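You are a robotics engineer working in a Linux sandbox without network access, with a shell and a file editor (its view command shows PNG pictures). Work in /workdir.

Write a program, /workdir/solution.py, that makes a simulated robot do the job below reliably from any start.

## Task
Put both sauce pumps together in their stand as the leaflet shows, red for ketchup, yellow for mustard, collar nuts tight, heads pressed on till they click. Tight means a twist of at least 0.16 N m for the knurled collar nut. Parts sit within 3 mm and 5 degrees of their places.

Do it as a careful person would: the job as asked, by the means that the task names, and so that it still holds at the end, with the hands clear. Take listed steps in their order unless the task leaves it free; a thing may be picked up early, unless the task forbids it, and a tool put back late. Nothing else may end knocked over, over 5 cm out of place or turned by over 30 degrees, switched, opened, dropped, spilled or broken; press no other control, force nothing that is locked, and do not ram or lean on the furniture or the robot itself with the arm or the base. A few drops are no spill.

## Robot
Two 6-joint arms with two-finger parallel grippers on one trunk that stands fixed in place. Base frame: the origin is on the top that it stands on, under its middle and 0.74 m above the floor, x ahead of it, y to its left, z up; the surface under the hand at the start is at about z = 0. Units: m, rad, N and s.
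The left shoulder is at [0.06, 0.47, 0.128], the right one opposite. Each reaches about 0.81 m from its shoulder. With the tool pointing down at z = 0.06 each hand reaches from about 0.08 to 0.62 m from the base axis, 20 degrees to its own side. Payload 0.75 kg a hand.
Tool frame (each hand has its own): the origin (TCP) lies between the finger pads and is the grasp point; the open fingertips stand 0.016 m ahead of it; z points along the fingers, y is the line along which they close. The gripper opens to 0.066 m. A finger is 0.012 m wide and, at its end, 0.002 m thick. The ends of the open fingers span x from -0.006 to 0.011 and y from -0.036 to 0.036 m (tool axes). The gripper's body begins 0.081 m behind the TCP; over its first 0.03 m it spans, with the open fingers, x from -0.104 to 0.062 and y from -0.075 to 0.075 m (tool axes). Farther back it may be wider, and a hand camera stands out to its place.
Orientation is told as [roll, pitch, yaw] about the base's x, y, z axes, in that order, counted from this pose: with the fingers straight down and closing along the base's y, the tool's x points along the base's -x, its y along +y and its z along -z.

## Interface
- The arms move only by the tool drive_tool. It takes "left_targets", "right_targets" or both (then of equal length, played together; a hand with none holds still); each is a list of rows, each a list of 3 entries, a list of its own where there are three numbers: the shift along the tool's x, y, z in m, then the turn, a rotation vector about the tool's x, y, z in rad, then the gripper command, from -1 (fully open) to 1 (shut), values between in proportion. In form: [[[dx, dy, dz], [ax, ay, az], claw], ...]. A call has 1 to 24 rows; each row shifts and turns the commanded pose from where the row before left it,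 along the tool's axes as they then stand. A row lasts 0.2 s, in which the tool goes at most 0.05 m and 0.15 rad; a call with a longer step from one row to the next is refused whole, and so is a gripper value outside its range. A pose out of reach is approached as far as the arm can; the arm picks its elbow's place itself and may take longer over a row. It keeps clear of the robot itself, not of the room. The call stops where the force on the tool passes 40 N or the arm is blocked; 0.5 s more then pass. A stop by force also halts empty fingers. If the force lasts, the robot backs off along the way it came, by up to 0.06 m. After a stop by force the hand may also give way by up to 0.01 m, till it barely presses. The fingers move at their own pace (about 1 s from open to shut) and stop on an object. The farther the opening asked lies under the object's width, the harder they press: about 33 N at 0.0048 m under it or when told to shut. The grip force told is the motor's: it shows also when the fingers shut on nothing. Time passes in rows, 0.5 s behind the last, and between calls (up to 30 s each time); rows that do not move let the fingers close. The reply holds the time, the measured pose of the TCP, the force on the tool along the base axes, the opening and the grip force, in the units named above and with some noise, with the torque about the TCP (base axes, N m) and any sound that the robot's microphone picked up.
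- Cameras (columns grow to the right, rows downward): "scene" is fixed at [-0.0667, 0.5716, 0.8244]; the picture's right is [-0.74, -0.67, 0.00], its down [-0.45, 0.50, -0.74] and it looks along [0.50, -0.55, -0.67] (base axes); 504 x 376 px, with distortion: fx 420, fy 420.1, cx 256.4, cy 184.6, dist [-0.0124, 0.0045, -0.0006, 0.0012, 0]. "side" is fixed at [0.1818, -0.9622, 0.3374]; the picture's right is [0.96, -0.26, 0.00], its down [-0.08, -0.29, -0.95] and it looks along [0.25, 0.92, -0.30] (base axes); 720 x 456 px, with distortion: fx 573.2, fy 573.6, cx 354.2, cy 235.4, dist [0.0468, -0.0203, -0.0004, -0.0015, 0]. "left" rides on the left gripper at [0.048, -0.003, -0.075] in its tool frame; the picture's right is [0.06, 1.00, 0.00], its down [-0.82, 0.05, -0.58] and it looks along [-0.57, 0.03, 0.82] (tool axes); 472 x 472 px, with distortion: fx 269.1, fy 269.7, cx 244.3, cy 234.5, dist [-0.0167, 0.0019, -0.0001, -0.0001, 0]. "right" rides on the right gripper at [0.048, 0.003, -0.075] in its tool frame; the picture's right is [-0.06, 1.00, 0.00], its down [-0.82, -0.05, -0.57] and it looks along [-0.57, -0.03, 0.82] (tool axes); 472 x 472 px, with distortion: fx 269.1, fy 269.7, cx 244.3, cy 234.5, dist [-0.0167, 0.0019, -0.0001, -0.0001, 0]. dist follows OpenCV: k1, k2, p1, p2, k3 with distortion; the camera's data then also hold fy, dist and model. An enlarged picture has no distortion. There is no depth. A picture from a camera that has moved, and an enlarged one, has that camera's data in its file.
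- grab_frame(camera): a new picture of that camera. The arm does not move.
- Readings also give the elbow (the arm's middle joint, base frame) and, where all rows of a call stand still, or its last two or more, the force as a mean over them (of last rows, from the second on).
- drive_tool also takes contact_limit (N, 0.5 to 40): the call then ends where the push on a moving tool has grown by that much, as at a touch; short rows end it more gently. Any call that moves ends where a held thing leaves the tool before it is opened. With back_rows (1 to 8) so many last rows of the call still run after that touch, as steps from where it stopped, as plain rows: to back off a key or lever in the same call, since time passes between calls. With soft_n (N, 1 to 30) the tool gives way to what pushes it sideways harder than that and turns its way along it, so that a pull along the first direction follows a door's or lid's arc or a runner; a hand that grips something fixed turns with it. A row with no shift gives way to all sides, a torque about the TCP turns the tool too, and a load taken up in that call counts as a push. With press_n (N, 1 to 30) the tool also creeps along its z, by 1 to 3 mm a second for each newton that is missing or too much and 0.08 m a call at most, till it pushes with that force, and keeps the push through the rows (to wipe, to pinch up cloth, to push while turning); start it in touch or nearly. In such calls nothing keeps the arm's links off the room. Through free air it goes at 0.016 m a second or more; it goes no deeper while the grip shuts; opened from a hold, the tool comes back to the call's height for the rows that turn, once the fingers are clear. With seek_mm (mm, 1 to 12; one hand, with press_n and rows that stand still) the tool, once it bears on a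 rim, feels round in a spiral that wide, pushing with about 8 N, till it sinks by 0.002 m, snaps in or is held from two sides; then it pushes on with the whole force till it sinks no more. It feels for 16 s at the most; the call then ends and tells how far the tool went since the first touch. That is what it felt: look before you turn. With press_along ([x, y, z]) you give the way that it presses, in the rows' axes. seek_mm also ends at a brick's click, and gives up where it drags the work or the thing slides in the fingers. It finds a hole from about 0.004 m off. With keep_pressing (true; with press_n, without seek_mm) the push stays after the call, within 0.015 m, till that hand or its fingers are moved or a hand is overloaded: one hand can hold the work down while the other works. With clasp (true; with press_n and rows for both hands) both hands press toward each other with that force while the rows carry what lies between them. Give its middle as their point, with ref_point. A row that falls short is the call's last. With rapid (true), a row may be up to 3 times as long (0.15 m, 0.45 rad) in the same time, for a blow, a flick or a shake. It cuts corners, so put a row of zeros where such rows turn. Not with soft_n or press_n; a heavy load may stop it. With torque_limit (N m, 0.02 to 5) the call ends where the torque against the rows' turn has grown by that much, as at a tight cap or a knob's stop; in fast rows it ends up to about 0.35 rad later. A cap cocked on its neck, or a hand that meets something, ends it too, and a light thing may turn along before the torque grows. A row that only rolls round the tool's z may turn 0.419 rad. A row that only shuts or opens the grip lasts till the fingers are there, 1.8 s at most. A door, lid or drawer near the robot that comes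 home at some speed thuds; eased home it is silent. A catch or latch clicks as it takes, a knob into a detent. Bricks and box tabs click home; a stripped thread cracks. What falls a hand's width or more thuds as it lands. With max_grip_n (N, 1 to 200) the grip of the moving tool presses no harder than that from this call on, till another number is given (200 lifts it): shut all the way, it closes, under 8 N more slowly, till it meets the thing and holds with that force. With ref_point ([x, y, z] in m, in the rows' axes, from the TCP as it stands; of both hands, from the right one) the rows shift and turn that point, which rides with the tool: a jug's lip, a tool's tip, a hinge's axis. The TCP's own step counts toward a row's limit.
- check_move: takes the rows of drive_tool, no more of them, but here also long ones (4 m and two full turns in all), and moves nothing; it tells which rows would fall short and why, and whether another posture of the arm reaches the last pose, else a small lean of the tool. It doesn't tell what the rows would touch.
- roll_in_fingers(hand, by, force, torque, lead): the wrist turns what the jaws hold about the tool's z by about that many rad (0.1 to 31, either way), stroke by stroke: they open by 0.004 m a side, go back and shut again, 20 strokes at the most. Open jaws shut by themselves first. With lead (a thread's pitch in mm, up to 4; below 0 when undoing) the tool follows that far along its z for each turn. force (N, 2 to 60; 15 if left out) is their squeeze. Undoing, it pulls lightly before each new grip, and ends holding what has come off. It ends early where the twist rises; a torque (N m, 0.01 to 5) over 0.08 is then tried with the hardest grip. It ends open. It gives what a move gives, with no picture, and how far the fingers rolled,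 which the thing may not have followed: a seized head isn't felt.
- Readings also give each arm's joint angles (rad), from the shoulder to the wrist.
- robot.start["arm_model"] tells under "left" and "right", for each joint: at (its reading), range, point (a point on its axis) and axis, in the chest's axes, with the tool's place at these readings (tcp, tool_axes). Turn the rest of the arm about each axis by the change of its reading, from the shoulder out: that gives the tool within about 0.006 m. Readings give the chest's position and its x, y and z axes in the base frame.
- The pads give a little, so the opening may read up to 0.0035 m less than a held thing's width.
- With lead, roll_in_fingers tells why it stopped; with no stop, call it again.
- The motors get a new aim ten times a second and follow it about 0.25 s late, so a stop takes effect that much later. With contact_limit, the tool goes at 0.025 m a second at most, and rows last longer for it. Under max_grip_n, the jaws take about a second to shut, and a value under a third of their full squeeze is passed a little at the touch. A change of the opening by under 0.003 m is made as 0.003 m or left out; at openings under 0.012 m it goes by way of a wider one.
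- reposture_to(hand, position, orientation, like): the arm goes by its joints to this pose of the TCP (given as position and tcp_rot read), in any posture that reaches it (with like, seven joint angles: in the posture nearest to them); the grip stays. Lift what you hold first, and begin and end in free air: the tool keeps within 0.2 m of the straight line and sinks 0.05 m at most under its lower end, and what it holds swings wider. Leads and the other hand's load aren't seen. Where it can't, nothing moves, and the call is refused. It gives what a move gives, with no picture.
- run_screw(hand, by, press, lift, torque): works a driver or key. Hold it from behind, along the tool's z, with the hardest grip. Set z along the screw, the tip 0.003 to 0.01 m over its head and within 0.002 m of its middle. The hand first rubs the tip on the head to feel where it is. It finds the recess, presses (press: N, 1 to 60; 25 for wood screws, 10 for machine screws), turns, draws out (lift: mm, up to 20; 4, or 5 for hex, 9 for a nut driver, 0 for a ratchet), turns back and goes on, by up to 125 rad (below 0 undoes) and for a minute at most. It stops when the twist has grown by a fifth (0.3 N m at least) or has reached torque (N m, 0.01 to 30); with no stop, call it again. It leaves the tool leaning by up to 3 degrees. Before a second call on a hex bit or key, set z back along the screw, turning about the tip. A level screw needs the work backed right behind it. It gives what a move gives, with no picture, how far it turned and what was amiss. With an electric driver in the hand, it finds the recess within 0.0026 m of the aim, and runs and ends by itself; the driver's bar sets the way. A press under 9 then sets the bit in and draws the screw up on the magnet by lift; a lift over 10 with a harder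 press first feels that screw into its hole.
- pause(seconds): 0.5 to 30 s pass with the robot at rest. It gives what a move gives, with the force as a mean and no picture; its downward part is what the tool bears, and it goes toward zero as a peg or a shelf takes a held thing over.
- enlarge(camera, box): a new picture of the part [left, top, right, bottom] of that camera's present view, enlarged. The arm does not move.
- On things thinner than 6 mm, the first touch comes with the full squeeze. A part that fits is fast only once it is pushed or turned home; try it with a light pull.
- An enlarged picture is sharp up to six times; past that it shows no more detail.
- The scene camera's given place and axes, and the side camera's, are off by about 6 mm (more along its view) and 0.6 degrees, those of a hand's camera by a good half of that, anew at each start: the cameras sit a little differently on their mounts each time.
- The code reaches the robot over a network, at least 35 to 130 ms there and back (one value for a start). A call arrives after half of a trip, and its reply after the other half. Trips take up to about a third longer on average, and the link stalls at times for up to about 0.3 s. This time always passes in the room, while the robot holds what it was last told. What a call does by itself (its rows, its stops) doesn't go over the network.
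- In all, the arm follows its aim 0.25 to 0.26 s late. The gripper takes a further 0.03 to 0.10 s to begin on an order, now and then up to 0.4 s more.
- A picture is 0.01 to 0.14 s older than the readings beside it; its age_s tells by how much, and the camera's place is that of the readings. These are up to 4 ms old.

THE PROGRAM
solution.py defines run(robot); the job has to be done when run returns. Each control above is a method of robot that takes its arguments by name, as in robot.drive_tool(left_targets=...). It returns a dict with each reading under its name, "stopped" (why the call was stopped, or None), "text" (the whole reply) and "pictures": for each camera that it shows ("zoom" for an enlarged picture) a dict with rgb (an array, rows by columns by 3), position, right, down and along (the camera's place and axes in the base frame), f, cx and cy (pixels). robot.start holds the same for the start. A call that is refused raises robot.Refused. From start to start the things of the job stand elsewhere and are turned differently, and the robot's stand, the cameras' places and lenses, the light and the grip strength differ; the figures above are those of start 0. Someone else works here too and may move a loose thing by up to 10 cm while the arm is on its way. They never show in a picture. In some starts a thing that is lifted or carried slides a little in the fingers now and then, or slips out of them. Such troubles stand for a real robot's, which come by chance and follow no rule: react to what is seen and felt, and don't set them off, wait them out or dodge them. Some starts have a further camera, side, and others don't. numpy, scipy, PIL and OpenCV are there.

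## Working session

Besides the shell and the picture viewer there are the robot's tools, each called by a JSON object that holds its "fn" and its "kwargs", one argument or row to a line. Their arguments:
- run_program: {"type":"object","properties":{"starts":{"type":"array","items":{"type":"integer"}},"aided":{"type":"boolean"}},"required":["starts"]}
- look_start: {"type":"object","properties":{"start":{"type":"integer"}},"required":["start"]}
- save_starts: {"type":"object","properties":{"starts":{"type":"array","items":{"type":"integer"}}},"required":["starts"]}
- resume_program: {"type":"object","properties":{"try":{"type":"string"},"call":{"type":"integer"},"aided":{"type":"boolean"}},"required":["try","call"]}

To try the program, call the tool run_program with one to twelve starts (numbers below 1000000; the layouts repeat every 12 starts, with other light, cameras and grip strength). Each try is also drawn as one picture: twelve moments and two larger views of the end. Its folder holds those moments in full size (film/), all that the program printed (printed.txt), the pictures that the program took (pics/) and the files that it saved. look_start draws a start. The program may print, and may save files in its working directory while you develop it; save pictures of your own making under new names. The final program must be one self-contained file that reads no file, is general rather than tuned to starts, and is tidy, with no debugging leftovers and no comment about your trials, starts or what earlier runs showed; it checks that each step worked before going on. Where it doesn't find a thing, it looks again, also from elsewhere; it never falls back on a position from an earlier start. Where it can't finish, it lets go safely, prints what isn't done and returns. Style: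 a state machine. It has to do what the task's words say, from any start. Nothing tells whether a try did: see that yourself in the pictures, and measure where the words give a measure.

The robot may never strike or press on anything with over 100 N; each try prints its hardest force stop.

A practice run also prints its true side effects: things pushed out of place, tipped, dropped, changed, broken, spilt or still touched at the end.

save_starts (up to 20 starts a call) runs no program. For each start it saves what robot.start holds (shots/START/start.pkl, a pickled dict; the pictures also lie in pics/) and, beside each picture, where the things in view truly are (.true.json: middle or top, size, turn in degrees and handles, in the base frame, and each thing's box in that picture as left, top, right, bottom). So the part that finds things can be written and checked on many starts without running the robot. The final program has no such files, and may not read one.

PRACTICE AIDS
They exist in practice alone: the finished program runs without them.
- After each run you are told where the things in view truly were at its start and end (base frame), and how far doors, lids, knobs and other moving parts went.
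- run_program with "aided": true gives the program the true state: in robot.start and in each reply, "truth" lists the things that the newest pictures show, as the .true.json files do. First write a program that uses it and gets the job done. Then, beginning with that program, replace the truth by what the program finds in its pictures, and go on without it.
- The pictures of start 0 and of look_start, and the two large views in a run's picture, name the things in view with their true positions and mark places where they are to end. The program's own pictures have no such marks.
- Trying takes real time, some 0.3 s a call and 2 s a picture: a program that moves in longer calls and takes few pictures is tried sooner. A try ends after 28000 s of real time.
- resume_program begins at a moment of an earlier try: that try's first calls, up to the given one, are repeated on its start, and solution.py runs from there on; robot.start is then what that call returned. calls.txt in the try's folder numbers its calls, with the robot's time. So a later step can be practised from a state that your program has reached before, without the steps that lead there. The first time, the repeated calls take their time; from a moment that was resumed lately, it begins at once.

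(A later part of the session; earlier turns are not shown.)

{"fn": "run_program", "kwargs": {
  "starts": [41,42,43,44,45,46],
  "aided": true
}}

```text
start 41: the program ran to its end; ended at 568 s after 355 calls; force stops 0; side effects: none; picture: runs/038_start41/film.png
truly, at the start (base frame, m): pump stand middle [0.326, -0.21, 0.021], turned -72.0 degrees; sauce jar middle [0.339, 0.009, 0.04], turned -92.0 degrees; jar lid middle [0.132, -0.052, 0.014], turned -86.0 degrees; pump barrel middle [0.427, 0.148, 0.057], turned -66.0 degrees; valve ball middle [0.482, 0.02, 0.022], turned -66.0 degrees; pump spring middle [0.447, 0.102, 0.033], turned -66.0 degrees; red piston middle [0.465, 0.06, 0.049], turned -66.0 degrees; sauce jar middle [0.366, -0.405, 0.04], turned -86.0 degrees; jar lid middle [0.164, -0.31, 0.014], turned -90.0 degrees; pump barrel middle [0.459, -0.518, 0.057], turned -95.0 degrees; valve ball middle [0.471, -0.378, 0.022], turned -95.0 degrees; pump spring middle [0.463, -0.468, 0.033], turned -95.0 degrees; yellow piston middle [0.467, -0.422, 0.049], turned -95.0 degrees; knurled collar nut middle [0.339, 0.104, 0.013], turned -96.0 degrees; red pump head middle [0.194, 0.046, 0.012], turned -113.0 degrees; knurled collar nut middle [0.365, -0.525, 0.013], turned -126.0 degrees
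truly, at the end (base frame, m): pump stand middle [0.326, -0.21, 0.021], turned -72.0 degrees; sauce jar middle [0.339, 0.009, 0.04], turned -92.0 degrees; jar lid middle [0.132, -0.052, 0.014], turned -86.0 degrees; pump barrel middle [0.427, 0.148, 0.057], turned -66.0 degrees; valve ball middle [0.558, -0.069, 0.007], turned 139.0 degrees; pump spring middle [0.447, 0.102, 0.033], turned -66.0 degrees; red piston middle [0.465, 0.06, 0.049], turned -66.0 degrees; sauce jar middle [0.366, -0.405, 0.04], turned -86.0 degrees; jar lid middle [0.164, -0.31, 0.014], turned -90.0 degrees; pump barrel middle [0.459, -0.517, 0.057], turned -95.0 degrees; valve ball middle [0.47, -0.378, 0.022], turned -95.0 degrees; pump spring middle [0.463, -0.468, 0.033], turned -95.0 degrees; yellow piston middle [0.468, -0.253, 0.044], turned 25.0 degrees; knurled collar nut middle [0.339, 0.104, 0.013], turned -96.0 degrees; red pump head middle [0.194, 0.046, 0.012], turned -113.0 degrees; knurled collar nut middle [0.365, -0.525, 0.013], turned -126.0 degrees
trouble: dropped on purpose
RECOVERED the red pump's ball
trouble: dropped on purpose
trouble: the red pump's ball is not where it was
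RECOVERED the yellow pump's piston
not done: set in red jar, set in yellow jar, set in red lid, set in yellow lid, set in red barrel, set in yell

start 42: the program ran to its end; ended at 94 s after 36 calls; force stops 0; side effects: none; picture: runs/038_start42/film.png
truly, at the start (base frame, m): pump stand middle [0.271, -0.207, 0.021], turned -93.0 degrees; sauce jar middle [0.332, 0.027, 0.04], turned -85.0 degrees; jar lid middle [0.129, -0.099, 0.014], turned -99.0 degrees; pump barrel middle [0.456, 0.084, 0.057], turned -101.0 degrees; valve ball middle [0.43, -0.053, 0.022], turned -101.0 degrees; pump spring middle [0.447, 0.035, 0.033], turned -101.0 degrees; red piston middle [0.438, -0.01, 0.049], turned -101.0 degrees; sauce jar middle [0.334, -0.407, 0.04], turned -93.0 degrees; jar lid middle [0.225, -0.39, 0.014], turned -101.0 degrees; pump barrel middle [0.427, -0.4, 0.057], turned -87.0 degrees; valve ball middle [0.419, -0.26, 0.022], turned -87.0 degrees; pump spring middle [0.424, -0.35, 0.033], turned -87.0 degrees; yellow piston middle [0.421, -0.304, 0.049], turned -87.0 degrees; knurled collar nut middle [0.338, 0.131, 0.013], turned -79.0 degrees; red pump head middle [0.219, 0.095, 0.012], turned -93.0 degrees; knurled collar nut middle [0.433, -0.509, 0.013], turned -92.0 degrees
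truly, at the end (base frame, m): pump stand middle [0.271, -0.207, 0.021], turned -93.0 degrees; sauce jar middle [0.332, 0.027, 0.04], turned -85.0 degrees; jar lid middle [0.129, -0.099, 0.014], turned -99.0 degrees; pump barrel middle [0.456, 0.084, 0.057], turned -101.0 degrees; valve ball middle [0.43, -0.053, 0.022], turned -101.0 degrees; pump spring middle [0.447, 0.035, 0.033], turned -101.0 degrees; red piston middle [0.438, -0.01, 0.049], turned -101.0 degrees; sauce jar middle [0.334, -0.407, 0.04], turned -93.0 degrees; jar lid middle [0.225, -0.39, 0.014], turned -101.0 degrees; pump barrel middle [0.427, -0.4, 0.057], turned -87.0 degrees; valve ball middle [0.419, -0.26, 0.022], turned -87.0 degrees; pump spring middle [0.424, -0.35, 0.033], turned -87.0 degrees; yellow piston middle [0.421, -0.304, 0.049], turned -87.0 degrees; knurled collar nut middle [0.338, 0.131, 0.013], turned -79.0 degrees; red pump head middle [0.219, 0.095, 0.012], turned -93.0 degrees; knurled collar nut middle [0.433, -0.509, 0.013], turned -92.0 degrees
n.py", line 1904, in run
    state = state()
  File "solution.py", line 2544, in _choose6
    self.arm, self.grip, self.way = p.plan(max(ways, key=lambda w: norm(w[-1].at()[:2, 3] - self.part.pose[:2, 3])), relay=self.part.kind != 'ball')
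                                           ~~~^^^^^^^^^^^^^^^^^^^^^^^^^^^^^^^^^^^^^^^^^^^^^^^^^^^^^^^^^^^^^^^^^^^^^
ValueError: max() iterable argument is empty

start 43: the program ran to its end; ended at 489 s after 259 calls; force stops 0; side effects: none; picture: runs/038_start43/film.png
truly, at the start (base frame, m): pump stand middle [0.279, -0.183, 0.021], turned -85.0 degrees; sauce jar middle [0.35, -0.005, 0.04], turned -93.0 degrees; jar lid middle [0.133, -0.029, 0.014], turned -105.0 degrees; pump barrel middle [0.449, 0.073, 0.057], turned -97.0 degrees; valve ball middle [0.431, -0.065, 0.022], turned -97.0 degrees; pump spring middle [0.443, 0.024, 0.033], turned -97.0 degrees; red piston middle [0.437, -0.022, 0.049], turned -97.0 degrees; sauce jar middle [0.337, -0.391, 0.04], turned -56.0 degrees; jar lid middle [0.205, -0.387, 0.014], turned -54.0 degrees; pump barrel middle [0.458, -0.417, 0.057], turned -91.0 degrees; valve ball middle [0.461, -0.277, 0.022], turned -91.0 degrees; pump spring middle [0.459, -0.367, 0.033], turned -91.0 degrees; yellow piston middle [0.46, -0.321, 0.049], turned -91.0 degrees; knurled collar nut middle [0.326, 0.123, 0.013], turned -109.0 degrees; red pump head middle [0.11, 0.065, 0.012], turned -86.0 degrees; knurled collar nut middle [0.459, -0.518, 0.013], turned -74.0 degrees
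truly, at the end (base frame, m): pump stand middle [0.279, -0.183, 0.021], turned -85.0 degrees; sauce jar middle [0.35, -0.005, 0.04], turned -93.0 degrees; jar lid middle [0.133, -0.029, 0.014], turned -105.0 degrees; pump barrel middle [0.449, 0.074, 0.057], turned -97.0 degrees; valve ball middle [0.431, -0.065, 0.022], turned -97.0 degrees; pump spring middle [0.251, 0.051, 0.028], turned -27.0 degrees; red piston middle [0.437, -0.021, 0.049], turned -97.0 degrees; sauce jar middle [0.337, -0.391, 0.04], turned -56.0 degrees; jar lid middle [0.205, -0.387, 0.014], turned -54.0 degrees; pump barrel middle [0.458, -0.418, 0.057], turned -91.0 degrees; valve ball middle [0.459, -0.278, 0.022], turned -91.0 degrees; pump spring middle [0.458, -0.368, 0.033], turned -91.0 degrees; yellow piston middle [0.202, 0.05, 0.044], turned -1.0 degrees; knurled collar nut middle [0.326, 0.123, 0.013], turned -109.0 degrees; red pump head middle [0.11, 0.065, 0.012], turned -86.0 degrees; knurled collar nut middle [0.459, -0.518, 0.013], turned -74.0 degrees
trouble: dropped on purpose
RECOVERED the yellow pump's piston
trouble: dropped on purpose
RECOVERED the red pump's spring
not done: set in red jar, set in yellow jar, set in red lid, set in yellow lid, set in red barrel, set in yell

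start 44: the program ran to its end; ended at 684 s after 378 calls; force stops 0; side effects: none; picture: runs/038_start44/film.png
truly, at the start (base frame, m): pump stand middle [0.399, -0.15, 0.021], turned -87.0 degrees; sauce jar middle [0.378, 0.024, 0.04], turned -86.0 degrees; jar lid middle [0.259, 0.036, 0.014], turned -100.0 degrees; pump barrel middle [0.464, 0.16, 0.057], turned -84.0 degrees; valve ball middle [0.478, 0.021, 0.022], turned -84.0 degrees; pump spring middle [0.469, 0.11, 0.033], turned -84.0 degrees; red piston middle [0.473, 0.064, 0.049], turned -84.0 degrees; sauce jar middle [0.365, -0.372, 0.04], turned -88.0 degrees; jar lid middle [0.241, -0.252, 0.014], turned -56.0 degrees; pump barrel middle [0.499, -0.443, 0.057], turned -81.0 degrees; valve ball middle [0.476, -0.305, 0.022], turned -81.0 degrees; pump spring middle [0.491, -0.393, 0.033], turned -81.0 degrees; yellow piston middle [0.483, -0.348, 0.049], turned -81.0 degrees; knurled collar nut middle [0.362, 0.143, 0.013], turned -91.0 degrees; red pump head middle [0.228, 0.179, 0.012], turned -115.0 degrees; knurled collar nut middle [0.378, -0.509, 0.013], turned -98.0 degrees
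truly, at the end (base frame, m): pump stand middle [0.399, -0.15, 0.021], turned -87.0 degrees; sauce jar middle [0.378, 0.024, 0.04], turned -86.0 degrees; jar lid middle [0.259, 0.036, 0.014], turned -100.0 degrees; pump barrel middle [0.464, 0.16, 0.057], turned -84.0 degrees; valve ball middle [0.478, 0.021, 0.022], turned -84.0 degrees; pump spring middle [0.469, 0.11, 0.033], turned -84.0 degrees; red piston middle [0.473, 0.064, 0.049], turned -84.0 degrees; sauce jar middle [0.365, -0.372, 0.04], turned -88.0 degrees; jar lid middle [0.241, -0.252, 0.014], turned -56.0 degrees; pump barrel middle [0.499, -0.443, 0.057], turned -80.0 degrees; valve ball middle [0.41, -0.236, 0.016], turned -105.0 degrees; pump spring middle [0.49, -0.394, 0.033], turned -80.0 degrees; yellow piston middle [0.483, -0.348, 0.049], turned -80.0 degrees; knurled collar nut middle [0.362, 0.143, 0.013], turned -91.0 degrees; red pump head middle [0.228, 0.179, 0.012], turned -115.0 degrees; knurled collar nut middle [0.378, -0.509, 0.013], turned -98.0 degrees
trouble: dropped on purpose
trouble: the yellow pump's ball is not where it was
trouble: the yellow pump's ball is not where it was
trouble: the yellow pump's ball is not where it was
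GAVE UP the yellow pump's ball
n.py", line 1904, in run
    state = state()
  File "solution.py", line 2544, in _choose6
    self.arm, self.grip, self.way = p.plan(max(ways, key=lambda w: norm(w[-1].at()[:2, 3] - self.part.pose[:2, 3])), relay=self.part.kind != 'ball')
                                           ~~~^^^^^^^^^^^^^^^^^^^^^^^^^^^^^^^^^^^^^^^^^^^^^^^^^^^^^^^^^^^^^^^^^^^^^
ValueError: max() iterable argument is empty

start 45: the program ran to its end; ended at 377 s after 255 calls; force stops 0; side effects: none; picture: runs/038_start45/film.png
truly, at the start (base frame, m): pump stand middle [0.357, -0.211, 0.021], turned -112.0 degrees; sauce jar middle [0.364, 0.002, 0.04], turned -91.0 degrees; jar lid middle [0.16, -0.117, 0.014], turned -98.0 degrees; pump barrel middle [0.468, 0.158, 0.057], turned -95.0 degrees; valve ball middle [0.457, 0.019, 0.022], turned -95.0 degrees; pump spring middle [0.464, 0.109, 0.033], turned -95.0 degrees; red piston middle [0.461, 0.063, 0.049], turned -95.0 degrees; sauce jar middle [0.373, -0.407, 0.04], turned -94.0 degrees; jar lid middle [0.149, -0.267, 0.014], turned -120.0 degrees; pump barrel middle [0.465, -0.52, 0.057], turned -86.0 degrees; valve ball middle [0.456, -0.38, 0.022], turned -86.0 degrees; pump spring middle [0.462, -0.47, 0.033], turned -86.0 degrees; yellow piston middle [0.459, -0.424, 0.049], turned -86.0 degrees; knurled collar nut middle [0.37, 0.142, 0.013], turned -53.0 degrees; red pump head middle [0.224, 0.065, 0.012], turned -80.0 degrees; knurled collar nut middle [0.34, -0.493, 0.013], turned -76.0 degrees
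truly, at the end (base frame, m): pump stand middle [0.357, -0.211, 0.021], turned -112.0 degrees; sauce jar middle [0.364, 0.002, 0.04], turned -91.0 degrees; jar lid middle [0.16, -0.117, 0.014], turned -98.0 degrees; pump barrel middle [0.468, 0.159, 0.057], turned -94.0 degrees; valve ball middle [0.253, -0.125, 0.007], turned 175.0 degrees; pump spring middle [0.464, 0.109, 0.033], turned -94.0 degrees; red piston middle [0.461, 0.063, 0.049], turned -94.0 degrees; sauce jar middle [0.369, -0.407, 0.04], turned -98.0 degrees; jar lid middle [0.149, -0.267, 0.014], turned -120.0 degrees; pump barrel middle [0.473, -0.519, 0.057], turned -95.0 degrees; valve ball middle [0.485, -0.38, 0.022], turned -95.0 degrees; pump spring middle [0.414, -0.458, 0.01], turned -66.0 degrees; yellow piston middle [0.481, -0.424, 0.049], turned -95.0 degrees; knurled collar nut middle [0.37, 0.142, 0.013], turned -53.0 degrees; red pump head middle [0.224, 0.065, 0.012], turned -80.0 degrees; knurled collar nut middle [0.34, -0.493, 0.013], turned -76.0 degrees
trouble: the fingers have pinched the post under the red pump's ball
trouble: dropped on purpose
RECOVERED the red pump's ball
trouble: dropped on purpose
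trouble: the yellow pump's spring is not where it was
trouble: no arm can move the yellow pump's spring
trouble: no arm can move the yellow pump's spring
GAVE UP the yellow pump's spring
not done: set in red jar, set in yellow jar, set in red lid, set in yellow lid, set in red barrel, set in yell

start 46: the program ran to its end; ended at 290 s after 177 calls; force stops 0; side effects: none; picture: runs/038_start46/film.png
truly, at the start (base frame, m): pump stand middle [0.279, -0.186, 0.021], turned -76.0 degrees; sauce jar middle [0.37, 0.027, 0.04], turned -95.0 degrees; jar lid middle [0.153, 0.017, 0.014], turned -94.0 degrees; pump barrel middle [0.479, 0.054, 0.057], turned -94.0 degrees; valve ball middle [0.469, -0.086, 0.022], turned -94.0 degrees; pump spring middle [0.475, 0.004, 0.033], turned -94.0 degrees; red piston middle [0.472, -0.042, 0.049], turned -94.0 degrees; sauce jar middle [0.316, -0.377, 0.04], turned -82.0 degrees; jar lid middle [0.206, -0.41, 0.014], turned -75.0 degrees; pump barrel middle [0.511, -0.477, 0.057], turned -71.0 degrees; valve ball middle [0.464, -0.345, 0.022], turned -71.0 degrees; pump spring middle [0.494, -0.43, 0.033], turned -71.0 degrees; yellow piston middle [0.479, -0.386, 0.049], turned -71.0 degrees; knurled collar nut middle [0.336, 0.116, 0.013], turned -68.0 degrees; red pump head middle [0.247, 0.107, 0.012], turned -83.0 degrees; knurled collar nut middle [0.371, -0.488, 0.013], turned -108.0 degrees
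truly, at the end (base frame, m): pump stand middle [0.279, -0.186, 0.021], turned -76.0 degrees; sauce jar middle [0.37, 0.027, 0.04], turned -95.0 degrees; jar lid middle [0.175, 0.001, 0.014], turned -76.0 degrees; pump barrel middle [0.479, 0.054, 0.057], turned -94.0 degrees; valve ball middle [0.469, -0.086, 0.022], turned -94.0 degrees; pump spring middle [0.475, 0.004, 0.033], turned -94.0 degrees; red piston middle [0.472, -0.042, 0.049], turned -94.0 degrees; sauce jar middle [0.316, -0.377, 0.04], turned -82.0 degrees; jar lid middle [0.206, -0.41, 0.014], turned -75.0 degrees; pump barrel middle [0.511, -0.477, 0.057], turned -70.0 degrees; valve ball middle [0.478, -0.199, 0.007], turned -30.0 degrees; pump spring middle [0.494, -0.43, 0.033], turned -70.0 degrees; yellow piston middle [0.478, -0.387, 0.049], turned -70.0 degrees; knurled collar nut middle [0.336, 0.116, 0.013], turned -68.0 degrees; red pump head middle [0.247, 0.107, 0.012], turned -83.0 degrees; knurled collar nut middle [0.371, -0.488, 0.013], turned -108.0 degrees
trouble: dropped on purpose
RECOVERED the red pump's lid
trouble: dropped on purpose
RECOVERED the yellow pump's ball
not done: set in red jar, set in yellow jar, set in red lid, set in yellow lid, set in red barrel, set in yell
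```

```bash
cd /workdir && grep -n -A22 "def spots" bak/src_036/80_planner.py; for s in 41 44 45; do echo == $s; grep -E "STATE (choose|search|reach|verify|give)|DROP|LANDED|PRINT|pin_down|TRUTH|recheck|find" runs/038_start$s/log.txt | cut -c1-190; done
```

```text
240:    def spots(self, arms):
241-        """Ways down to free places on the table, those first that these arms reach best."""
242-        def ease(spot):
243-            tools = [(arm, pose(spot + Z * 0.08, tool_axes(heading(spot - arm.chain.shoulder)))) for arm in arms]
244-            return sum(min(self.cost(arm, tool, 0.05), 10) for arm, tool in tools) - 20 * room(spot)
245-
246-        def room(spot):
247-            return min(np.linalg.norm((self.space.cloud - spot)[:, :2], axis=1).min() - radius, 0.07)
248-
249-        radius = np.linalg.norm(self.part.shape.cloud[:, :2], axis=1).max()
250-        free = sorted((spot for spot in self.cell.table if room(spot) > 0.025), key=ease)
251-        yaw = heading(self.cell.stand.pose[:3, 0])
252-        return [[Halt(None, flat(*spot, yaw), height) for height in (0.01, 0.0)] for spot in free]
253-
254-    def plan(self, way, relay):
255-        """Arm, grip and way down for the part's next move; with relay, it may be set down in between."""
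256-        cost, arm, grip = self.direct(self.part.pose, way)
257-        options = [(cost, arm, grip, way)]
258-        if cost > self.DETOUR and relay:
259-            for spot in self.spots(self.cell.arms)[:4]:
260-                cost, arm, grip = self.direct(self.part.pose, spot)
261-                options.append((self.DETOUR + cost + self.direct(spot[-1].at(), way)[0], arm, grip, spot))
262-        cost, *move = min(options, key=first)
== 41
   find the stand 14 True [ 339.8 -212.    -0. ] yaw -72 lean 0 cpu 4.1
   find the leaflet 14 False [0. 0. 0.] yaw 0 lean 0 cpu 3.2
   find the red pump's rack 14 True [461.7  90.1   0. ] yaw -66 lean 0 cpu 10.0
   find the yellow pump's rack 14 True [ 474.8 -448.9    0. ] yaw 86 lean 0 cpu 9.8
   find the red pump's lid 14 True [141.2 -51.   -0. ] yaw 4 lean 0 cpu 3.2
   find the yellow pump's lid 14 True [ 174.4 -307.9    0. ] yaw 1 lean 0 cpu 3.6
   find the red pump's head 14 True [220.1  39.3  -0. ] yaw -112 lean 0 cpu 3.9
   find the yellow pump's head 14 True [ 279.8 -411.4    0. ] yaw -98 lean 0 cpu 4.0
   find the red pump's jar 14 True [346.3  10.6   0. ] yaw -0 lean 0 cpu 1.6
   find the yellow pump's jar 14 True [ 376.7 -401.1    0. ] yaw 5 lean 0 cpu 1.6
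   find the red pump's nut 14 True [ 376.1 -521.6    0. ] yaw 0 lean 0 cpu 0.9
   find the yellow pump's nut 14 True [344.6 107.6   0. ] yaw 0 lean 0 cpu 0.9
   find the leaflet 26 True [ 564.2 -132.3    0. ] yaw -93 lean 0 cpu 6.8
STATE choose c59 cpu66 the red pump's ball lean 0
STATE reach c59 t137 real278 cpu67 the red pump's ball right tilt 40 az 84 -> (array([ 175., -175.]), 0)
DROP the red pump's ball [263.9 -83.9 160.6]
  LANDED valve ball [0.254, -0.086, 0.007] 51 -102.0
  LANDED valve ball [0.471, -0.378, 0.022] 0 -95.0
PRINT trouble: dropped on purpose
STATE search c107 t189 real344 cpu73 the red pump's ball 
   pin_down the red pump's ball 4 True [260.3 -84.5   6. ] yaw 0 lean 0 cpu 0.4
STATE choose c117 cpu76 the red pump's ball lean 0
STATE reach c117 t202 real365 cpu77 the red pump's ball right tilt 0 az 75 -> (array([ 475., -175.]), 0)
STATE verify c158 t247 real413 cpu82 the red pump's ball 
  TRUTH valve ball [ 468. -177.    7.] yaw -144.0 tilt 53 | mine [ 475.1 -175.     6.9] yaw -71.2 lean 0.0 stand [-72.0]
PRINT RECOVERED the red pump's ball
STATE choose c161 cpu82 the yellow pump's piston lean 0
STATE reach c161 t247 real416 cpu83 the yellow pump's piston right tilt 0 az -4 -> (array([225., -25.]), 0)
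DROP the yellow pump's piston [ 445.7 -285.   114. ]
  LANDED red piston [0.465, 0.06, 0.049] 0 -66.0
  LANDED yellow piston [0.479, -0.151, 0.008] 94 -126.0
PRINT trouble: dropped on purpose
STATE search c189 t283 real458 cpu86 the yellow pump's piston 
   pin_down the yellow pump's piston 4 True [ 525.8 -167.8   11.4] yaw 38 lean 94 cpu 9.7
STATE choose c199 cpu98 the yellow pump's piston lean 94
STATE reach c199 t295 real490 cpu103 the yellow pump's piston right tilt 49 az -19 -> (array([ 175., -175.]), 0)
STATE verify c227 t351 real553 cpu109 the yellow pump's piston 
  TRUTH yellow piston [ 168. -177.   44.] yaw 27.0 tilt 0 | mine [ 175.2 -175.4   -0.4] yaw -71.0 lean 0.0 stand [-72.0]
STATE choose c229 cpu110 the yellow pump's piston lean 0
STATE reach c229 t351 real556 cpu111 the yellow pump's piston right tilt 0 az 64 -> (array([ 475., -250.]), 0)
PRINT trouble: the red pump's ball is not where it was
STATE search c251 t395 real614 cpu129 the yellow pump's piston 
   pin_down the red pump's ball 4 False [351.9 -48.9   7. ] yaw 0 lean 0 cpu 0.2
   pin_down the red pump's ball 4 False [ 474.9 -174.9    0. ] yaw 0 lean 0 cpu 0.1
   pin_down the red pump's ball 4 False [ 372.9 -351.9    7. ] yaw 0 lean 0 cpu 0.1
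   pin_down the red pump's ball 4 False [ 441.9 -384.9    7. ] yaw 0 lean 0 cpu 0.3
   pin_down the red pump's ball 4 False [561.9 -69.9   7. ] yaw 0 lean 0 cpu 0.1
   pin_down the red pump's ball 4 False [ 432.9 -225.9    7. ] yaw 0 lean 0 cpu 0.1
   pin_down the red pump's ball 4 False [ 321.9 -423.9    7. ] yaw 0 lean 0 cpu 0.2
STATE verify c351 t562 real869 cpu153 the yellow pump's piston 
  TRUTH yellow piston [ 468. -253.   44.] yaw 25.0 tilt 0 | mine [ 475.6 -250.3   -0.3] yaw -71.8 lean 0.1 stand [-72.0]
PRINT RECOVERED the yellow pump's piston
PRINT not done: set in red jar, set in yellow jar, set in red lid, set in yellow lid, set in red barrel, set in yellow barrel, set in red ball, set in yellow ball, set in red spring, set in 
== 44
   find the stand 14 True [ 395.4 -151.4    0. ] yaw -87 lean 0 cpu 3.8
   find the leaflet 14 True [ 558.5 -224.5    0. ] yaw -84 lean 0 cpu 3.1
   find the red pump's rack 14 True [466.6  96.1  -0. ] yaw -84 lean 0 cpu 9.9
   find the yellow pump's rack 14 True [ 484.3 -377.6    0. ] yaw 100 lean 0 cpu 10.1
   find the red pump's lid 14 True [255.5  37.5  -0. ] yaw 80 lean 0 cpu 3.3
   find the yellow pump's lid 14 True [ 237.1 -253.     0. ] yaw 34 lean 0 cpu 3.2
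   find the red pump's head 14 True [243.4 170.3  -0. ] yaw -115 lean 0 cpu 4.1
   find the yellow pump's head 14 True [ 239.4 -500.9    0. ] yaw -113 lean 0 cpu 3.7
   find the red pump's jar 14 True [ 362.8 -373.    -0. ] yaw 3 lean 0 cpu 1.6
   find the yellow pump's jar 14 False [0. 0. 0.] yaw 0 lean 0 cpu 1.7
   find the red pump's nut 14 True [ 375.8 -510.2   -0. ] yaw 0 lean 0 cpu 1.0
   find the yellow pump's nut 14 True [358.8 143.4  -0. ] yaw -0 lean 0 cpu 1.0
   find the yellow pump's jar 26 True [375.4  23.1   0. ] yaw 4 lean 0 cpu 2.7
STATE choose c61 cpu63 the yellow pump's ball lean 0
STATE reach c61 t136 real266 cpu64 the yellow pump's ball right tilt 0 az 84 -> (array([250., -50.]), 0)
DROP the yellow pump's ball [ 373.5 -141.3  110.9]
  LANDED valve ball [0.478, 0.021, 0.022] 0 -84.0
  LANDED valve ball [0.41, -0.236, 0.016] 48 -105.0
PRINT trouble: dropped on purpose
STATE search c88 t172 real308 cpu67 the yellow pump's ball 
   pin_down the yellow pump's ball 4 False [ 474.6 -152.     7. ] yaw 0 lean 0 cpu 0.3
   pin_down the yellow pump's ball 4 False [ 372.6 -140.     0. ] yaw 0 lean 0 cpu 0.1
   pin_down the yellow pump's ball 4 False [348.6 -29.    7. ] yaw 0 lean 0 cpu 0.4
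   pin_down the yellow pump's ball 4 False [318.6  58.    7. ] yaw 0 lean 0 cpu 0.3
   pin_down the yellow pump's ball 4 False [ 420.6 -350.     7. ] yaw 0 lean 0 cpu 0.3
   pin_down the yellow pump's ball 4 False [420.6 154.    7. ] yaw 0 lean 0 cpu 0.3
   pin_down the yellow pump's ball 4 False [9.6 7.  7. ] yaw 0 lean 0 cpu 0.2
PRINT trouble: the yellow pump's ball is not where it was
STATE search c184 t334 real485 cpu87 the yellow pump's ball 
   pin_down the yellow pump's ball 4 False [441.6  -8.    7. ] yaw 0 lean 0 cpu 0.4
   pin_down the yellow pump's ball 4 False [ 372.6 -140.     0. ] yaw 0 lean 0 cpu 0.1
   pin_down the yellow pump's ball 4 False [357.6 -29.    7. ] yaw 0 lean 0 cpu 0.2
   pin_down the yellow pump's ball 4 False [ 273.6 -215.     7. ] yaw 0 lean 0 cpu 0.5
   pin_down the yellow pump's ball 4 False [ 60.6 -47.    7. ] yaw 0 lean 0 cpu 0.2
   pin_down the yellow pump's ball 4 False [717.6 274.    7. ] yaw 0 lean 0 cpu 0.2
   pin_down the yellow pump's ball 4 False [417.6  79.    7. ] yaw 0 lean 0 cpu 0.3
PRINT trouble: the yellow pump's ball is not where it was
STATE search c281 t510 real671 cpu113 the yellow pump's ball 
   pin_down the yellow pump's ball 4 False [441.6  -8.    7. ] yaw 0 lean 0 cpu 0.3
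   pin_down the yellow pump's ball 4 False [ 372.6 -140.     0. ] yaw 0 lean 0 cpu 0.1
   pin_down the yellow pump's ball 4 False [339.6 -29.    7. ] yaw 0 lean 0 cpu 0.4
   pin_down the yellow pump's ball 4 False [309.6  13.    7. ] yaw 0 lean 0 cpu 0.3
   pin_down the yellow pump's ball 4 False [426.6  73.    7. ] yaw 0 lean 0 cpu 0.3
   pin_down the yellow pump's ball 4 False [57.6 55.   7. ] yaw 0 lean 0 cpu 0.3
   pin_down the yellow pump's ball 4 False [681.6 289.    7. ] yaw 0 lean 0 cpu 0.2
PRINT trouble: the yellow pump's ball is not where it was
STATE give_up c376 t680 real847 cpu133 the yellow pump's ball 
PRINT GAVE UP the yellow pump's ball
STATE choose c378 cpu133 the red pump's head lean 0
== 45
   find the stand 14 True [ 355.1 -206.     0. ] yaw -111 lean 0 cpu 4.3
   find the leaflet 14 True [ 524.  -181.     0.1] yaw -94 lean 0 cpu 3.4
   find the red pump's rack 14 True [457.3  99.3   0. ] yaw -94 lean 0 cpu 10.0
   find the yellow pump's rack 14 True [ 463.  -448.3    0. ] yaw 95 lean 0 cpu 10.1
   find the red pump's lid 14 True [ 146.3 -267.5    0. ] yaw 61 lean 0 cpu 3.3
   find the yellow pump's lid 14 True [ 155.1 -118.4    0. ] yaw 83 lean 0 cpu 3.4
   find the red pump's head 14 True [239.6  70.9  -0. ] yaw -79 lean 0 cpu 4.2
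   find the yellow pump's head 14 True [ 224.3 -418.     0. ] yaw -61 lean 0 cpu 4.1
   find the red pump's jar 14 True [ 374. -403.    0.] yaw -3 lean 0 cpu 2.6
   find the yellow pump's jar 14 True [360.    6.2   0.1] yaw -1 lean 0 cpu 2.0
   find the red pump's nut 14 True [362.9 146.7  -0. ] yaw -0 lean 0 cpu 0.7
   find the yellow pump's nut 14 True [ 342.4 -489.4    0. ] yaw -0 lean 0 cpu 0.8
STATE choose c36 cpu57 the red pump's ball lean 0
STATE reach c36 t88 real219 cpu58 the red pump's ball right tilt 30 az 86 -> (array([200., -25.]), 0)
PRINT trouble: the fingers have pinched the post under the red pump's ball
STATE choose c79 cpu62 the red pump's ball lean 0
STATE reach c79 t128 real288 cpu63 the red pump's ball right tilt 40 az 101 -> (array([225., -25.]), 0)
DROP the red pump's ball [274.9 -15.5 129.9]
  LANDED valve ball [0.276, -0.017, 0.007] 33 -133.0
  LANDED valve ball [0.456, -0.38, 0.022] 0 -86.0
PRINT trouble: dropped on purpose
STATE search c121 t167 real341 cpu69 the red pump's ball 
   pin_down the red pump's ball 4 True [271.8 -16.    6. ] yaw 0 lean 1 cpu 0.4
STATE choose c131 cpu71 the red pump's ball lean 1
STATE reach c131 t180 real362 cpu74 the red pump's ball right tilt 1 az 75 -> (array([ 250., -125.]), 0)
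STATE verify c166 t220 real403 cpu78 the red pump's ball 
  TRUTH valve ball [ 253. -125.    7.] yaw 175.0 tilt 38 | mine [ 250.  -123.9    7. ] yaw -111.6 lean 0.0 stand [-112.0]
PRINT RECOVERED the red pump's ball
STATE choose c169 cpu79 the yellow pump's spring lean 0
STATE reach c169 t220 real406 cpu79 the yellow pump's spring right tilt 10 az -86 -> (array([275.,   0.]), 0)
DROP the yellow pump's spring [ 433.9 -446.1  147.7]
  LANDED pump spring [0.464, 0.109, 0.033] 0 -94.0
  LANDED pump spring [0.421, -0.451, 0.045] 18 -82.0
PRINT trouble: dropped on purpose
STATE search c193 t264 real463 cpu90 the yellow pump's spring 
   pin_down the yellow pump's spring 4 True [ 438.  -445.3   11.2] yaw 179 lean 23 cpu 8.2
STATE choose c203 cpu100 the yellow pump's spring lean 23
STATE reach c203 t278 real488 cpu101 the yellow pump's spring right tilt 20 az 140 -> (array([275.,   0.]), 0)
PRINT trouble: the yellow pump's spring is not where it was
STATE search c220 t309 real519 cpu103 the yellow pump's spring 
   pin_down the yellow pump's spring 4 True [ 403.3 -462.    -7.4] yaw -93 lean 89 cpu 7.4
STATE choose c231 cpu113 the yellow pump's spring lean 89
PRINT trouble: no arm can move the yellow pump's spring
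STATE choose c234 cpu113 the yellow pump's spring lean 89
PRINT trouble: no arm can move the yellow pump's spring
STATE choose c237 cpu114 the yellow pump's spring lean 89
PRINT trouble: no arm can move the yellow pump's spring
STATE choose c240 cpu115 the yellow pump's spring lean 89
PRINT trouble: no arm can move the yellow pump's spring
STATE choose c243 cpu115 the yellow pump's spring lean 89
PRINT trouble: no arm can move the yellow pump's spring
STATE choose c246 cpu116 the yellow pump's spring lean 89
PRINT trouble: no arm can move the yellow pump's spring
STATE choose c249 cpu117 the yellow pump's spring lean 89
PRINT trouble: no arm can move the yellow pump's spring
STATE choose c252 cpu118 the yellow pump's spring lean 89
PRINT trouble: no arm can move the yellow pump's spring
STATE give_up c252 t369 real582 cpu118 the yellow pump's spring 
PRINT GAVE UP the yellow pump's spring
PRINT not done: set in red jar, set in yellow jar, set in red lid, set in yellow lid, set in red barrel, set in yellow barrel, set in red ball, set in yellow ball, set in red spring, set in 
```

```bash
cd /workdir && sed -n 1,125p src/30_shapes.py
```

```text
# ---------------------------------------------------------------- the parts' shapes (given in mm)

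def steps(low, high, pitch):
    return np.linspace(low, high, max(2, int(math.ceil((high - low) / pitch)) + 1))


def grid(*ranges):
    return np.array(list(itertools.product(*ranges)), float)


def circle(count):
    angles = np.linspace(0, 2 * math.pi, count, endpoint=False)
    return np.c_[np.cos(angles), np.sin(angles), np.zeros(count)]


class Shape:
    """Edges and coloured spots to match in pictures, and solids that hide things and must not be touched."""

    def __init__(self, turns=1):
        """turns: in how many ways round its axis it is the same."""
        self.turns = turns
        self.points, self.tangents, self.cloud = np.zeros((3, 0, 3))
        self.tubes, self.balls, self.boxes, self.drums, self.spots = [], [], [], [], []

    def paint(self, colour, points):
        """Marks points of this colour; None stands for the pump's own."""
        self.spots += [(np.multiply(point, MM), colour) for point in points]

    def curve(self, points, tangents):
        self.points = np.r_[self.points, np.asarray(points) * MM]
        self.tangents = np.r_[self.tangents, np.broadcast_to(tangents, np.shape(points))]

    def line(self, start, end, count):
        way = np.subtract(end, start)
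        self.curve(start + (np.arange(count)[:, None] + 0.5) / count * way, unit(way))

    def rectangle(self, xs, ys, z, pitch, corner=0.0):
        for y in ys:
            self.line((xs[0] + corner, y, z), (xs[1] - corner, y, z), round((xs[1] - xs[0]) / pitch))
        for x in xs:
            self.line((x, ys[0] + corner, z), (x, ys[1] - corner, z), round((ys[1] - ys[0]) / pitch))

    def square(self, half, z, pitch, corner=0.0):
        self.rectangle((-half, half), (-half, half), z, pitch, corner)

    def ring(self, radius, z, count):
        self.curve(circle(count) * radius + Z * z, np.cross(Z, circle(count)))

    def tube(self, start, end, radius, count):
        self.tubes.append((np.multiply(start, MM), np.multiply(end, MM), radius * MM, count))

    def box(self, xs, ys, zs):
        self.boxes.append(np.sort([xs, ys, zs]).T * MM)
        xs, ys, zs = (steps(low, high, 8 * MM) for low, high in self.boxes[-1].T)
        self.cloud = np.r_[self.cloud, grid(xs, ys, zs[-1:]), grid(xs[[0, -1]], ys[[0, -1]], zs[:-1])]

    def drum(self, radius, low, high):
        self.drums.append(np.multiply((radius, low, high), MM))
        rings = [circle(8 + int(radius / 1.5)) * radius + Z * z for z in steps(low, high, 10)]
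        self.cloud = np.r_[self.cloud, np.concatenate(rings + [[Z * high]]) * MM]

    def bounds(self):
        """Boxes round all the solids."""
        return np.array(self.boxes + [[(-r, -r, low), (r, r, high)] for r, low, high in self.drums])

    def middle(self):
        return Z * (self.cloud[:, 2].min() + self.cloud[:, 2].max()) / 2

    def stance(self, tilt):
        """Its pose on the table when it is tipped by this rotation vector."""
        axes = rot(tilt)
        return pose((*(-axes @ self.middle())[:2], -(self.cloud @ axes[2]).min()), axes)

    def edges(self, eye):
        """Points and tangents of all edges, with the outlines of round parts as seen from eye."""
        points, tangents = [self.points], [self.tangents]
        for start, end, radius, count in self.tubes:
            axis = unit(end - start)
            sight = eye - start - axis * ((eye - start) @ axis)
            near = min(radius / norm(sight), 0.999)
            side = np.cross(axis, unit(sight)) * math.sqrt(1 - near * near)
            middle = start + (np.arange(count)[:, None] + 0.5) / count * (end - start) + radius * near * unit(sight)
            points += [middle + radius * side, middle - radius * side]
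            tangents.append(np.tile(axis, (2 * count, 1)))
        for centre, radius, count in self.balls:
            sight, near = unit(eye - centre), radius / norm(eye - centre)
            across = unit(np.cross(sight, (0.6, 0.8, 0)))
            spokes = circle(count)[:, :2] @ [across, np.cross(sight, across)]
            points.append(centre + radius * (near * sight + math.sqrt(1 - near * near) * spokes))
            tangents.append(np.cross(sight, spokes))
        return np.concatenate(points), np.concatenate(tangents)

    def hides(self, points, eye, skin=0.4 * MM):
        """Which of the points lie behind a solid, seen from eye."""
        ray = eye - points
        ray = np.where(abs(ray) < 1e-9, 1e-9, ray)
        hidden = np.zeros(len(points), bool)
        for low, high in self.boxes:
            a, b = (low + skin - points) / ray, (high - skin - points) / ray
            hidden |= np.maximum(np.minimum(a, b).max(1), 0) < np.minimum(np.maximum(a, b).min(1), 1)
        for radius, low, high in self.drums:
            square, mixed = (ray[:, :2] ** 2).sum(1), (ray[:, :2] * points[:, :2]).sum(1)
            root = np.sqrt(np.maximum(mixed ** 2 - square * ((points[:, :2] ** 2).sum(1) - (radius - skin) ** 2), 0))
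            a, b = (low + skin - points[:, 2]) / ray[:, 2], (high - skin - points[:, 2]) / ray[:, 2]
            enter = np.maximum.reduce([(-mixed - root) / square, np.minimum(a, b), 0 * a])
            leave = np.minimum.reduce([(-mixed + root) / square, np.maximum(a, b), 1 + 0 * a])
            hidden |= enter < leave
        return hidden


BAY_X = {"red": -56.1, "yellow": 56.1}
BAY_Y, BAY_FLOOR = 9.1, 8.5


def stand_shape():
    shape = Shape()
    shape.rectangle((-111.8, 111.8), (-65, 65), BAY_FLOOR, 7)
    shape.box((-111.8, 111.8), (-65, 65), (0, BAY_FLOOR))
    for colour, x in BAY_X.items():
        shape.paint(colour, grid((x - 28, x, x + 28), (-56, -45), [BAY_FLOOR]))
        for half in (38.5, 42.3):
            shape.rectangle((x - half, x + half), (BAY_Y - half, BAY_Y + half), 40.8, 7)
        shape.rectangle((x - 37, x + 37), (-61.5, -39.6), BAY_FLOOR, 5)
        front = BAY_Y - 42.3
        shape.line((x - 37.1, front, 13.2), (x + 37.1, front, 13.2), 12)
```

```bash
cd /workdir && sed -n 125,300p src/30_shapes.py
```

```text
        shape.line((x - 37.1, front, 13.2), (x + 37.1, front, 13.2), 12)
        for side in (-1, 1):
            shape.line((x + side * 37.1, front, 13.2), (x + side * 37.1, front, 40.2), 5)
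            shape.box((x + side * 38.5, x + side * 42.3), (BAY_Y - 42.3, BAY_Y + 42.3), (0, 41))
            shape.box((x - 42.3, x + 42.3), (BAY_Y + side * 38.5, BAY_Y + side * 42.3), (0, 41))
    return shape


def rack_shape():
    shape = Shape()
    shape.rectangle((-91.7, 50.4), (-24, 24), 19.5, 4)
    shape.line((90.4, -24, 5), (90.4, 24, 5), 12)
    for y in (-24, 24):
        shape.line((50.4, y, 5), (90.4, y, 5), 10)
        shape.line((-91.7, y, 0), (90.4, y, 0), 24)
    shape.box((-91.7, 50.4), (-24, 24), (0, 19.5))
    shape.box((50.4, 90.4), (-24, 24), (0, 5))
    return shape


def jar_shape():
    shape = Shape(turns=4)
    shape.square(37.5, 79.4, 4, corner=6)
    shape.square(34.7, 79.4, 4, corner=6)
    shape.square(37.5, 0.5, 5, corner=6)
    for x, y in grid((-32.5, 32.5), (-32.5, 32.5)):
        shape.tube((x, y, 4), (x, y, 76), 5, 12)
    for side in (-1, 1):
        shape.box((side * 34.5, side * 37.5), (-34, 34), (0, 80))
        shape.box((-34, 34), (side * 34.5, side * 37.5), (0, 80))
    shape.box((-35.5, 35.5), (-35.5, 35.5), (0, 76))
    return shape


def lid_shape():
    shape = Shape(turns=4)
    shape.square(40, 10.6, 3.5)
    shape.square(40, 7, 7)
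    shape.ring(17.2, 27, 30)
    shape.ring(15.3, 27, 30)
    shape.tube((0, 0, 13), (0, 0, 25), 18, 4)
    shape.paint("dark", grid((-30, 30), (-30, 30), [10.6]))
    shape.box((-40, 40), (-40, 40), (7, 10.6))
    shape.box((-33, 33), (-33, 33), (0, 7))
    shape.drum(17.5, 7, 27)
    return shape


def barrel_shape():
    shape = Shape(turns=12)
    shape.tube((0, 0, 3), (0, 0, 88), 14, 24)
    shape.ring(14, 0.5, 24)
    shape.ring(17.5, 90, 16)
    shape.ring(17.5, 93, 30)
    shape.tube((0, 0, 95), (0, 0, 103), 14, 3)
    shape.ring(14, 104, 30)
    shape.ring(11.9, 104, 30)
    shape.ring(10.9, 102.7, 30)
    shape.paint("streaked", grid([0], [0], range(8, 100, 15)))
    shape.drum(14, 0, 103)
    shape.drum(17.5, 90, 93)
    return shape


def ball_shape():
    shape = Shape(turns=24)
    shape.balls.append((np.zeros(3), 7 * MM, 36))
    shape.paint("green", [(0, 0, 6)])
    shape.drum(6, -7, 6)
    return shape


def spring_shape():
    shape = Shape(turns=24)
    shape.tube((0, 0, 2), (0, 0, 54), 9.75, 20)
    shape.ring(9.75, 55, 30)
    shape.ring(9.75, 1, 30)
    shape.paint("streaked", grid([0], [0], range(4, 56, 8)))
    shape.drum(9.75, 0, 56)
    return shape


def piston_shape():
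    shape = Shape(turns=12)
    shape.tube((0, 0, 20), (0, 0, 73), 5.85, 24)
    shape.tube((0, 0, 77), (0, 0, 86), 4.7, 5)
    shape.ring(3.7, 88, 16)
    shape.ring(5.85, 75, 16)
    shape.ring(10.3, 14.3, 32)
    shape.ring(10.1, 0.7, 32)
    shape.tube((0, 0, 2), (0, 0, 13), 10.3, 6)
    shape.paint(None, grid([0], [0], range(3, 88, 14)))
    shape.drum(10.3, 0.5, 14.3)
    shape.drum(5.85, 14.3, 75)
    shape.drum(4.7, 75, 87)
    return shape


def nut_shape():
    shape = Shape(turns=24)
    shape.ring(20, 26, 48)
    shape.ring(6.7, 26, 36)
    shape.ring(22.6, 0, 30)
    shape.ring(20, 0, 72)
    shape.tube((0, 0, 3), (0, 0, 20), 22.9, 6)
    shape.drum(23, 0, 22)
    shape.drum(20, 22, 26)
    return shape


def head_shape():
    shape = Shape()
    shape.ring(15.6, 21.2, 36)
    shape.ring(16, 0, 36)
    shape.tube((0, 0, 2), (0, 0, 19), 16, 6)
    shape.tube((0, -19, 16.2), (0, -48, 14.7), 3.9, 18)
    shape.paint(None, [*(circle(4) * 9 + Z * 23), *grid([0], (-24, -33, -42, -50), [19])])
    shape.drum(15.8, 0, 21)
    shape.drum(11.5, 21, 23.6)
    shape.box((-3, 3), (-49, -16), (12.6, 18.4))
    shape.box((-3, 3), (-59, -49), (5, 17))
    return shape


def leaflet_shape():
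    shape, board = Shape(), pose(axes=rot(X * 60 * DEG))
    shape.rectangle((-212, 212), (7.6, 308), 0, 9)
    for up in (103.5, 190.6, 278):
        shape.line((-203, up, 0), (203, up, 0), 36)
    for x in (-101.4, 0, 101.4):
        shape.line((x, 103.5, 0), (x, 278, 0), 16)
    shape.points, shape.tangents = apply(board, shape.points), apply(board, shape.tangents)
    shape.paint("red", apply(board, [(95, 58, 0), (95, 27, 0), (-60, 30, 0), (-42, 86, 0), (-178, 220, 0)]))
    shape.paint("yellow", apply(board, [(155, 58, 0), (155, 27, 0), (-8, 28, 0), (-6, 82, 0), (-137, 212, 0)]))
    shape.box((-212, 212), (0, 170), (0, 4))
    shape.boxes += [np.array([(-212, 0.58 * z + 13, z), (212, 0.58 * z + 28, z + 20)]) * MM for z in range(6, 250, 20)]
    shape.cloud = np.r_[shape.cloud[::5], apply(board, grid(steps(-216, 216, 14), steps(0, 312, 14), [4]) * MM)]
    return shape


SHAPES = {"stand": stand_shape(), "rack": rack_shape(), "jar": jar_shape(), "lid": lid_shape(),
          "barrel": barrel_shape(), "ball": ball_shape(), "spring": spring_shape(),
          "piston": piston_shape(), "nut": nut_shape(), "head": head_shape(), "leaflet": leaflet_shape()}

FINGER_TIP = 16 * MM
FINGER_SLABS = [((8, 16), (-5, 9.5), 5.5), ((0, 8), (-8, 11), 9), ((-14, 0), (-13, 14), 15),
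                ((-34, -14), (-22, 20), 26), ((-81, -34), (-34, 27), 28)]
HAND_BOXES = [((-31, 31), (-81, 81), (-116, -76)), ((34, 70), (-24, 24), (-104, -66)),
              ((-126, -31), (-31, 31), (-151, -80)), ((-45, 45), (-45, 45), (-235, -110))]


def finger_shape(opening):
    """Both fingers in the tool's frame."""
    shape, half = Shape(), opening / MM / 2
    for side in (-1, 1):
        inner, outer = np.array([-2.18, side * half, 16]), np.array([7.76, side * (half + 1.83), 16])
        shape.line(inner, (7.76, side * half, 16), 10)
        shape.line(inner, inner + np.array([-0.359, side * 0.1, -1]) * 45, 24)
        shape.line(outer, outer + np.array([0.205, side * 0.42, -1]) * 26, 16)
    return shape


def limb(start, end, radius):
    """A round solid between two points of the room, and its pose."""
    shape = Shape()
    shape.drums.append((radius, 0.0, norm(end - start)))
    return shape, pose(start, pointing(end - start))


def hand_boxes(opening):
    """Boxes round the fingers, the gripper's body and its cameras, in the tool's frame."""
    half = opening / MM / 2
    fingers = [(xs, (side * half, side * (half + thick)), zs) for zs, xs, thick in FINGER_SLABS for side in (-1, 1)]
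    return np.sort(fingers + HAND_BOXES).transpose(0, 2, 1) * MM
```

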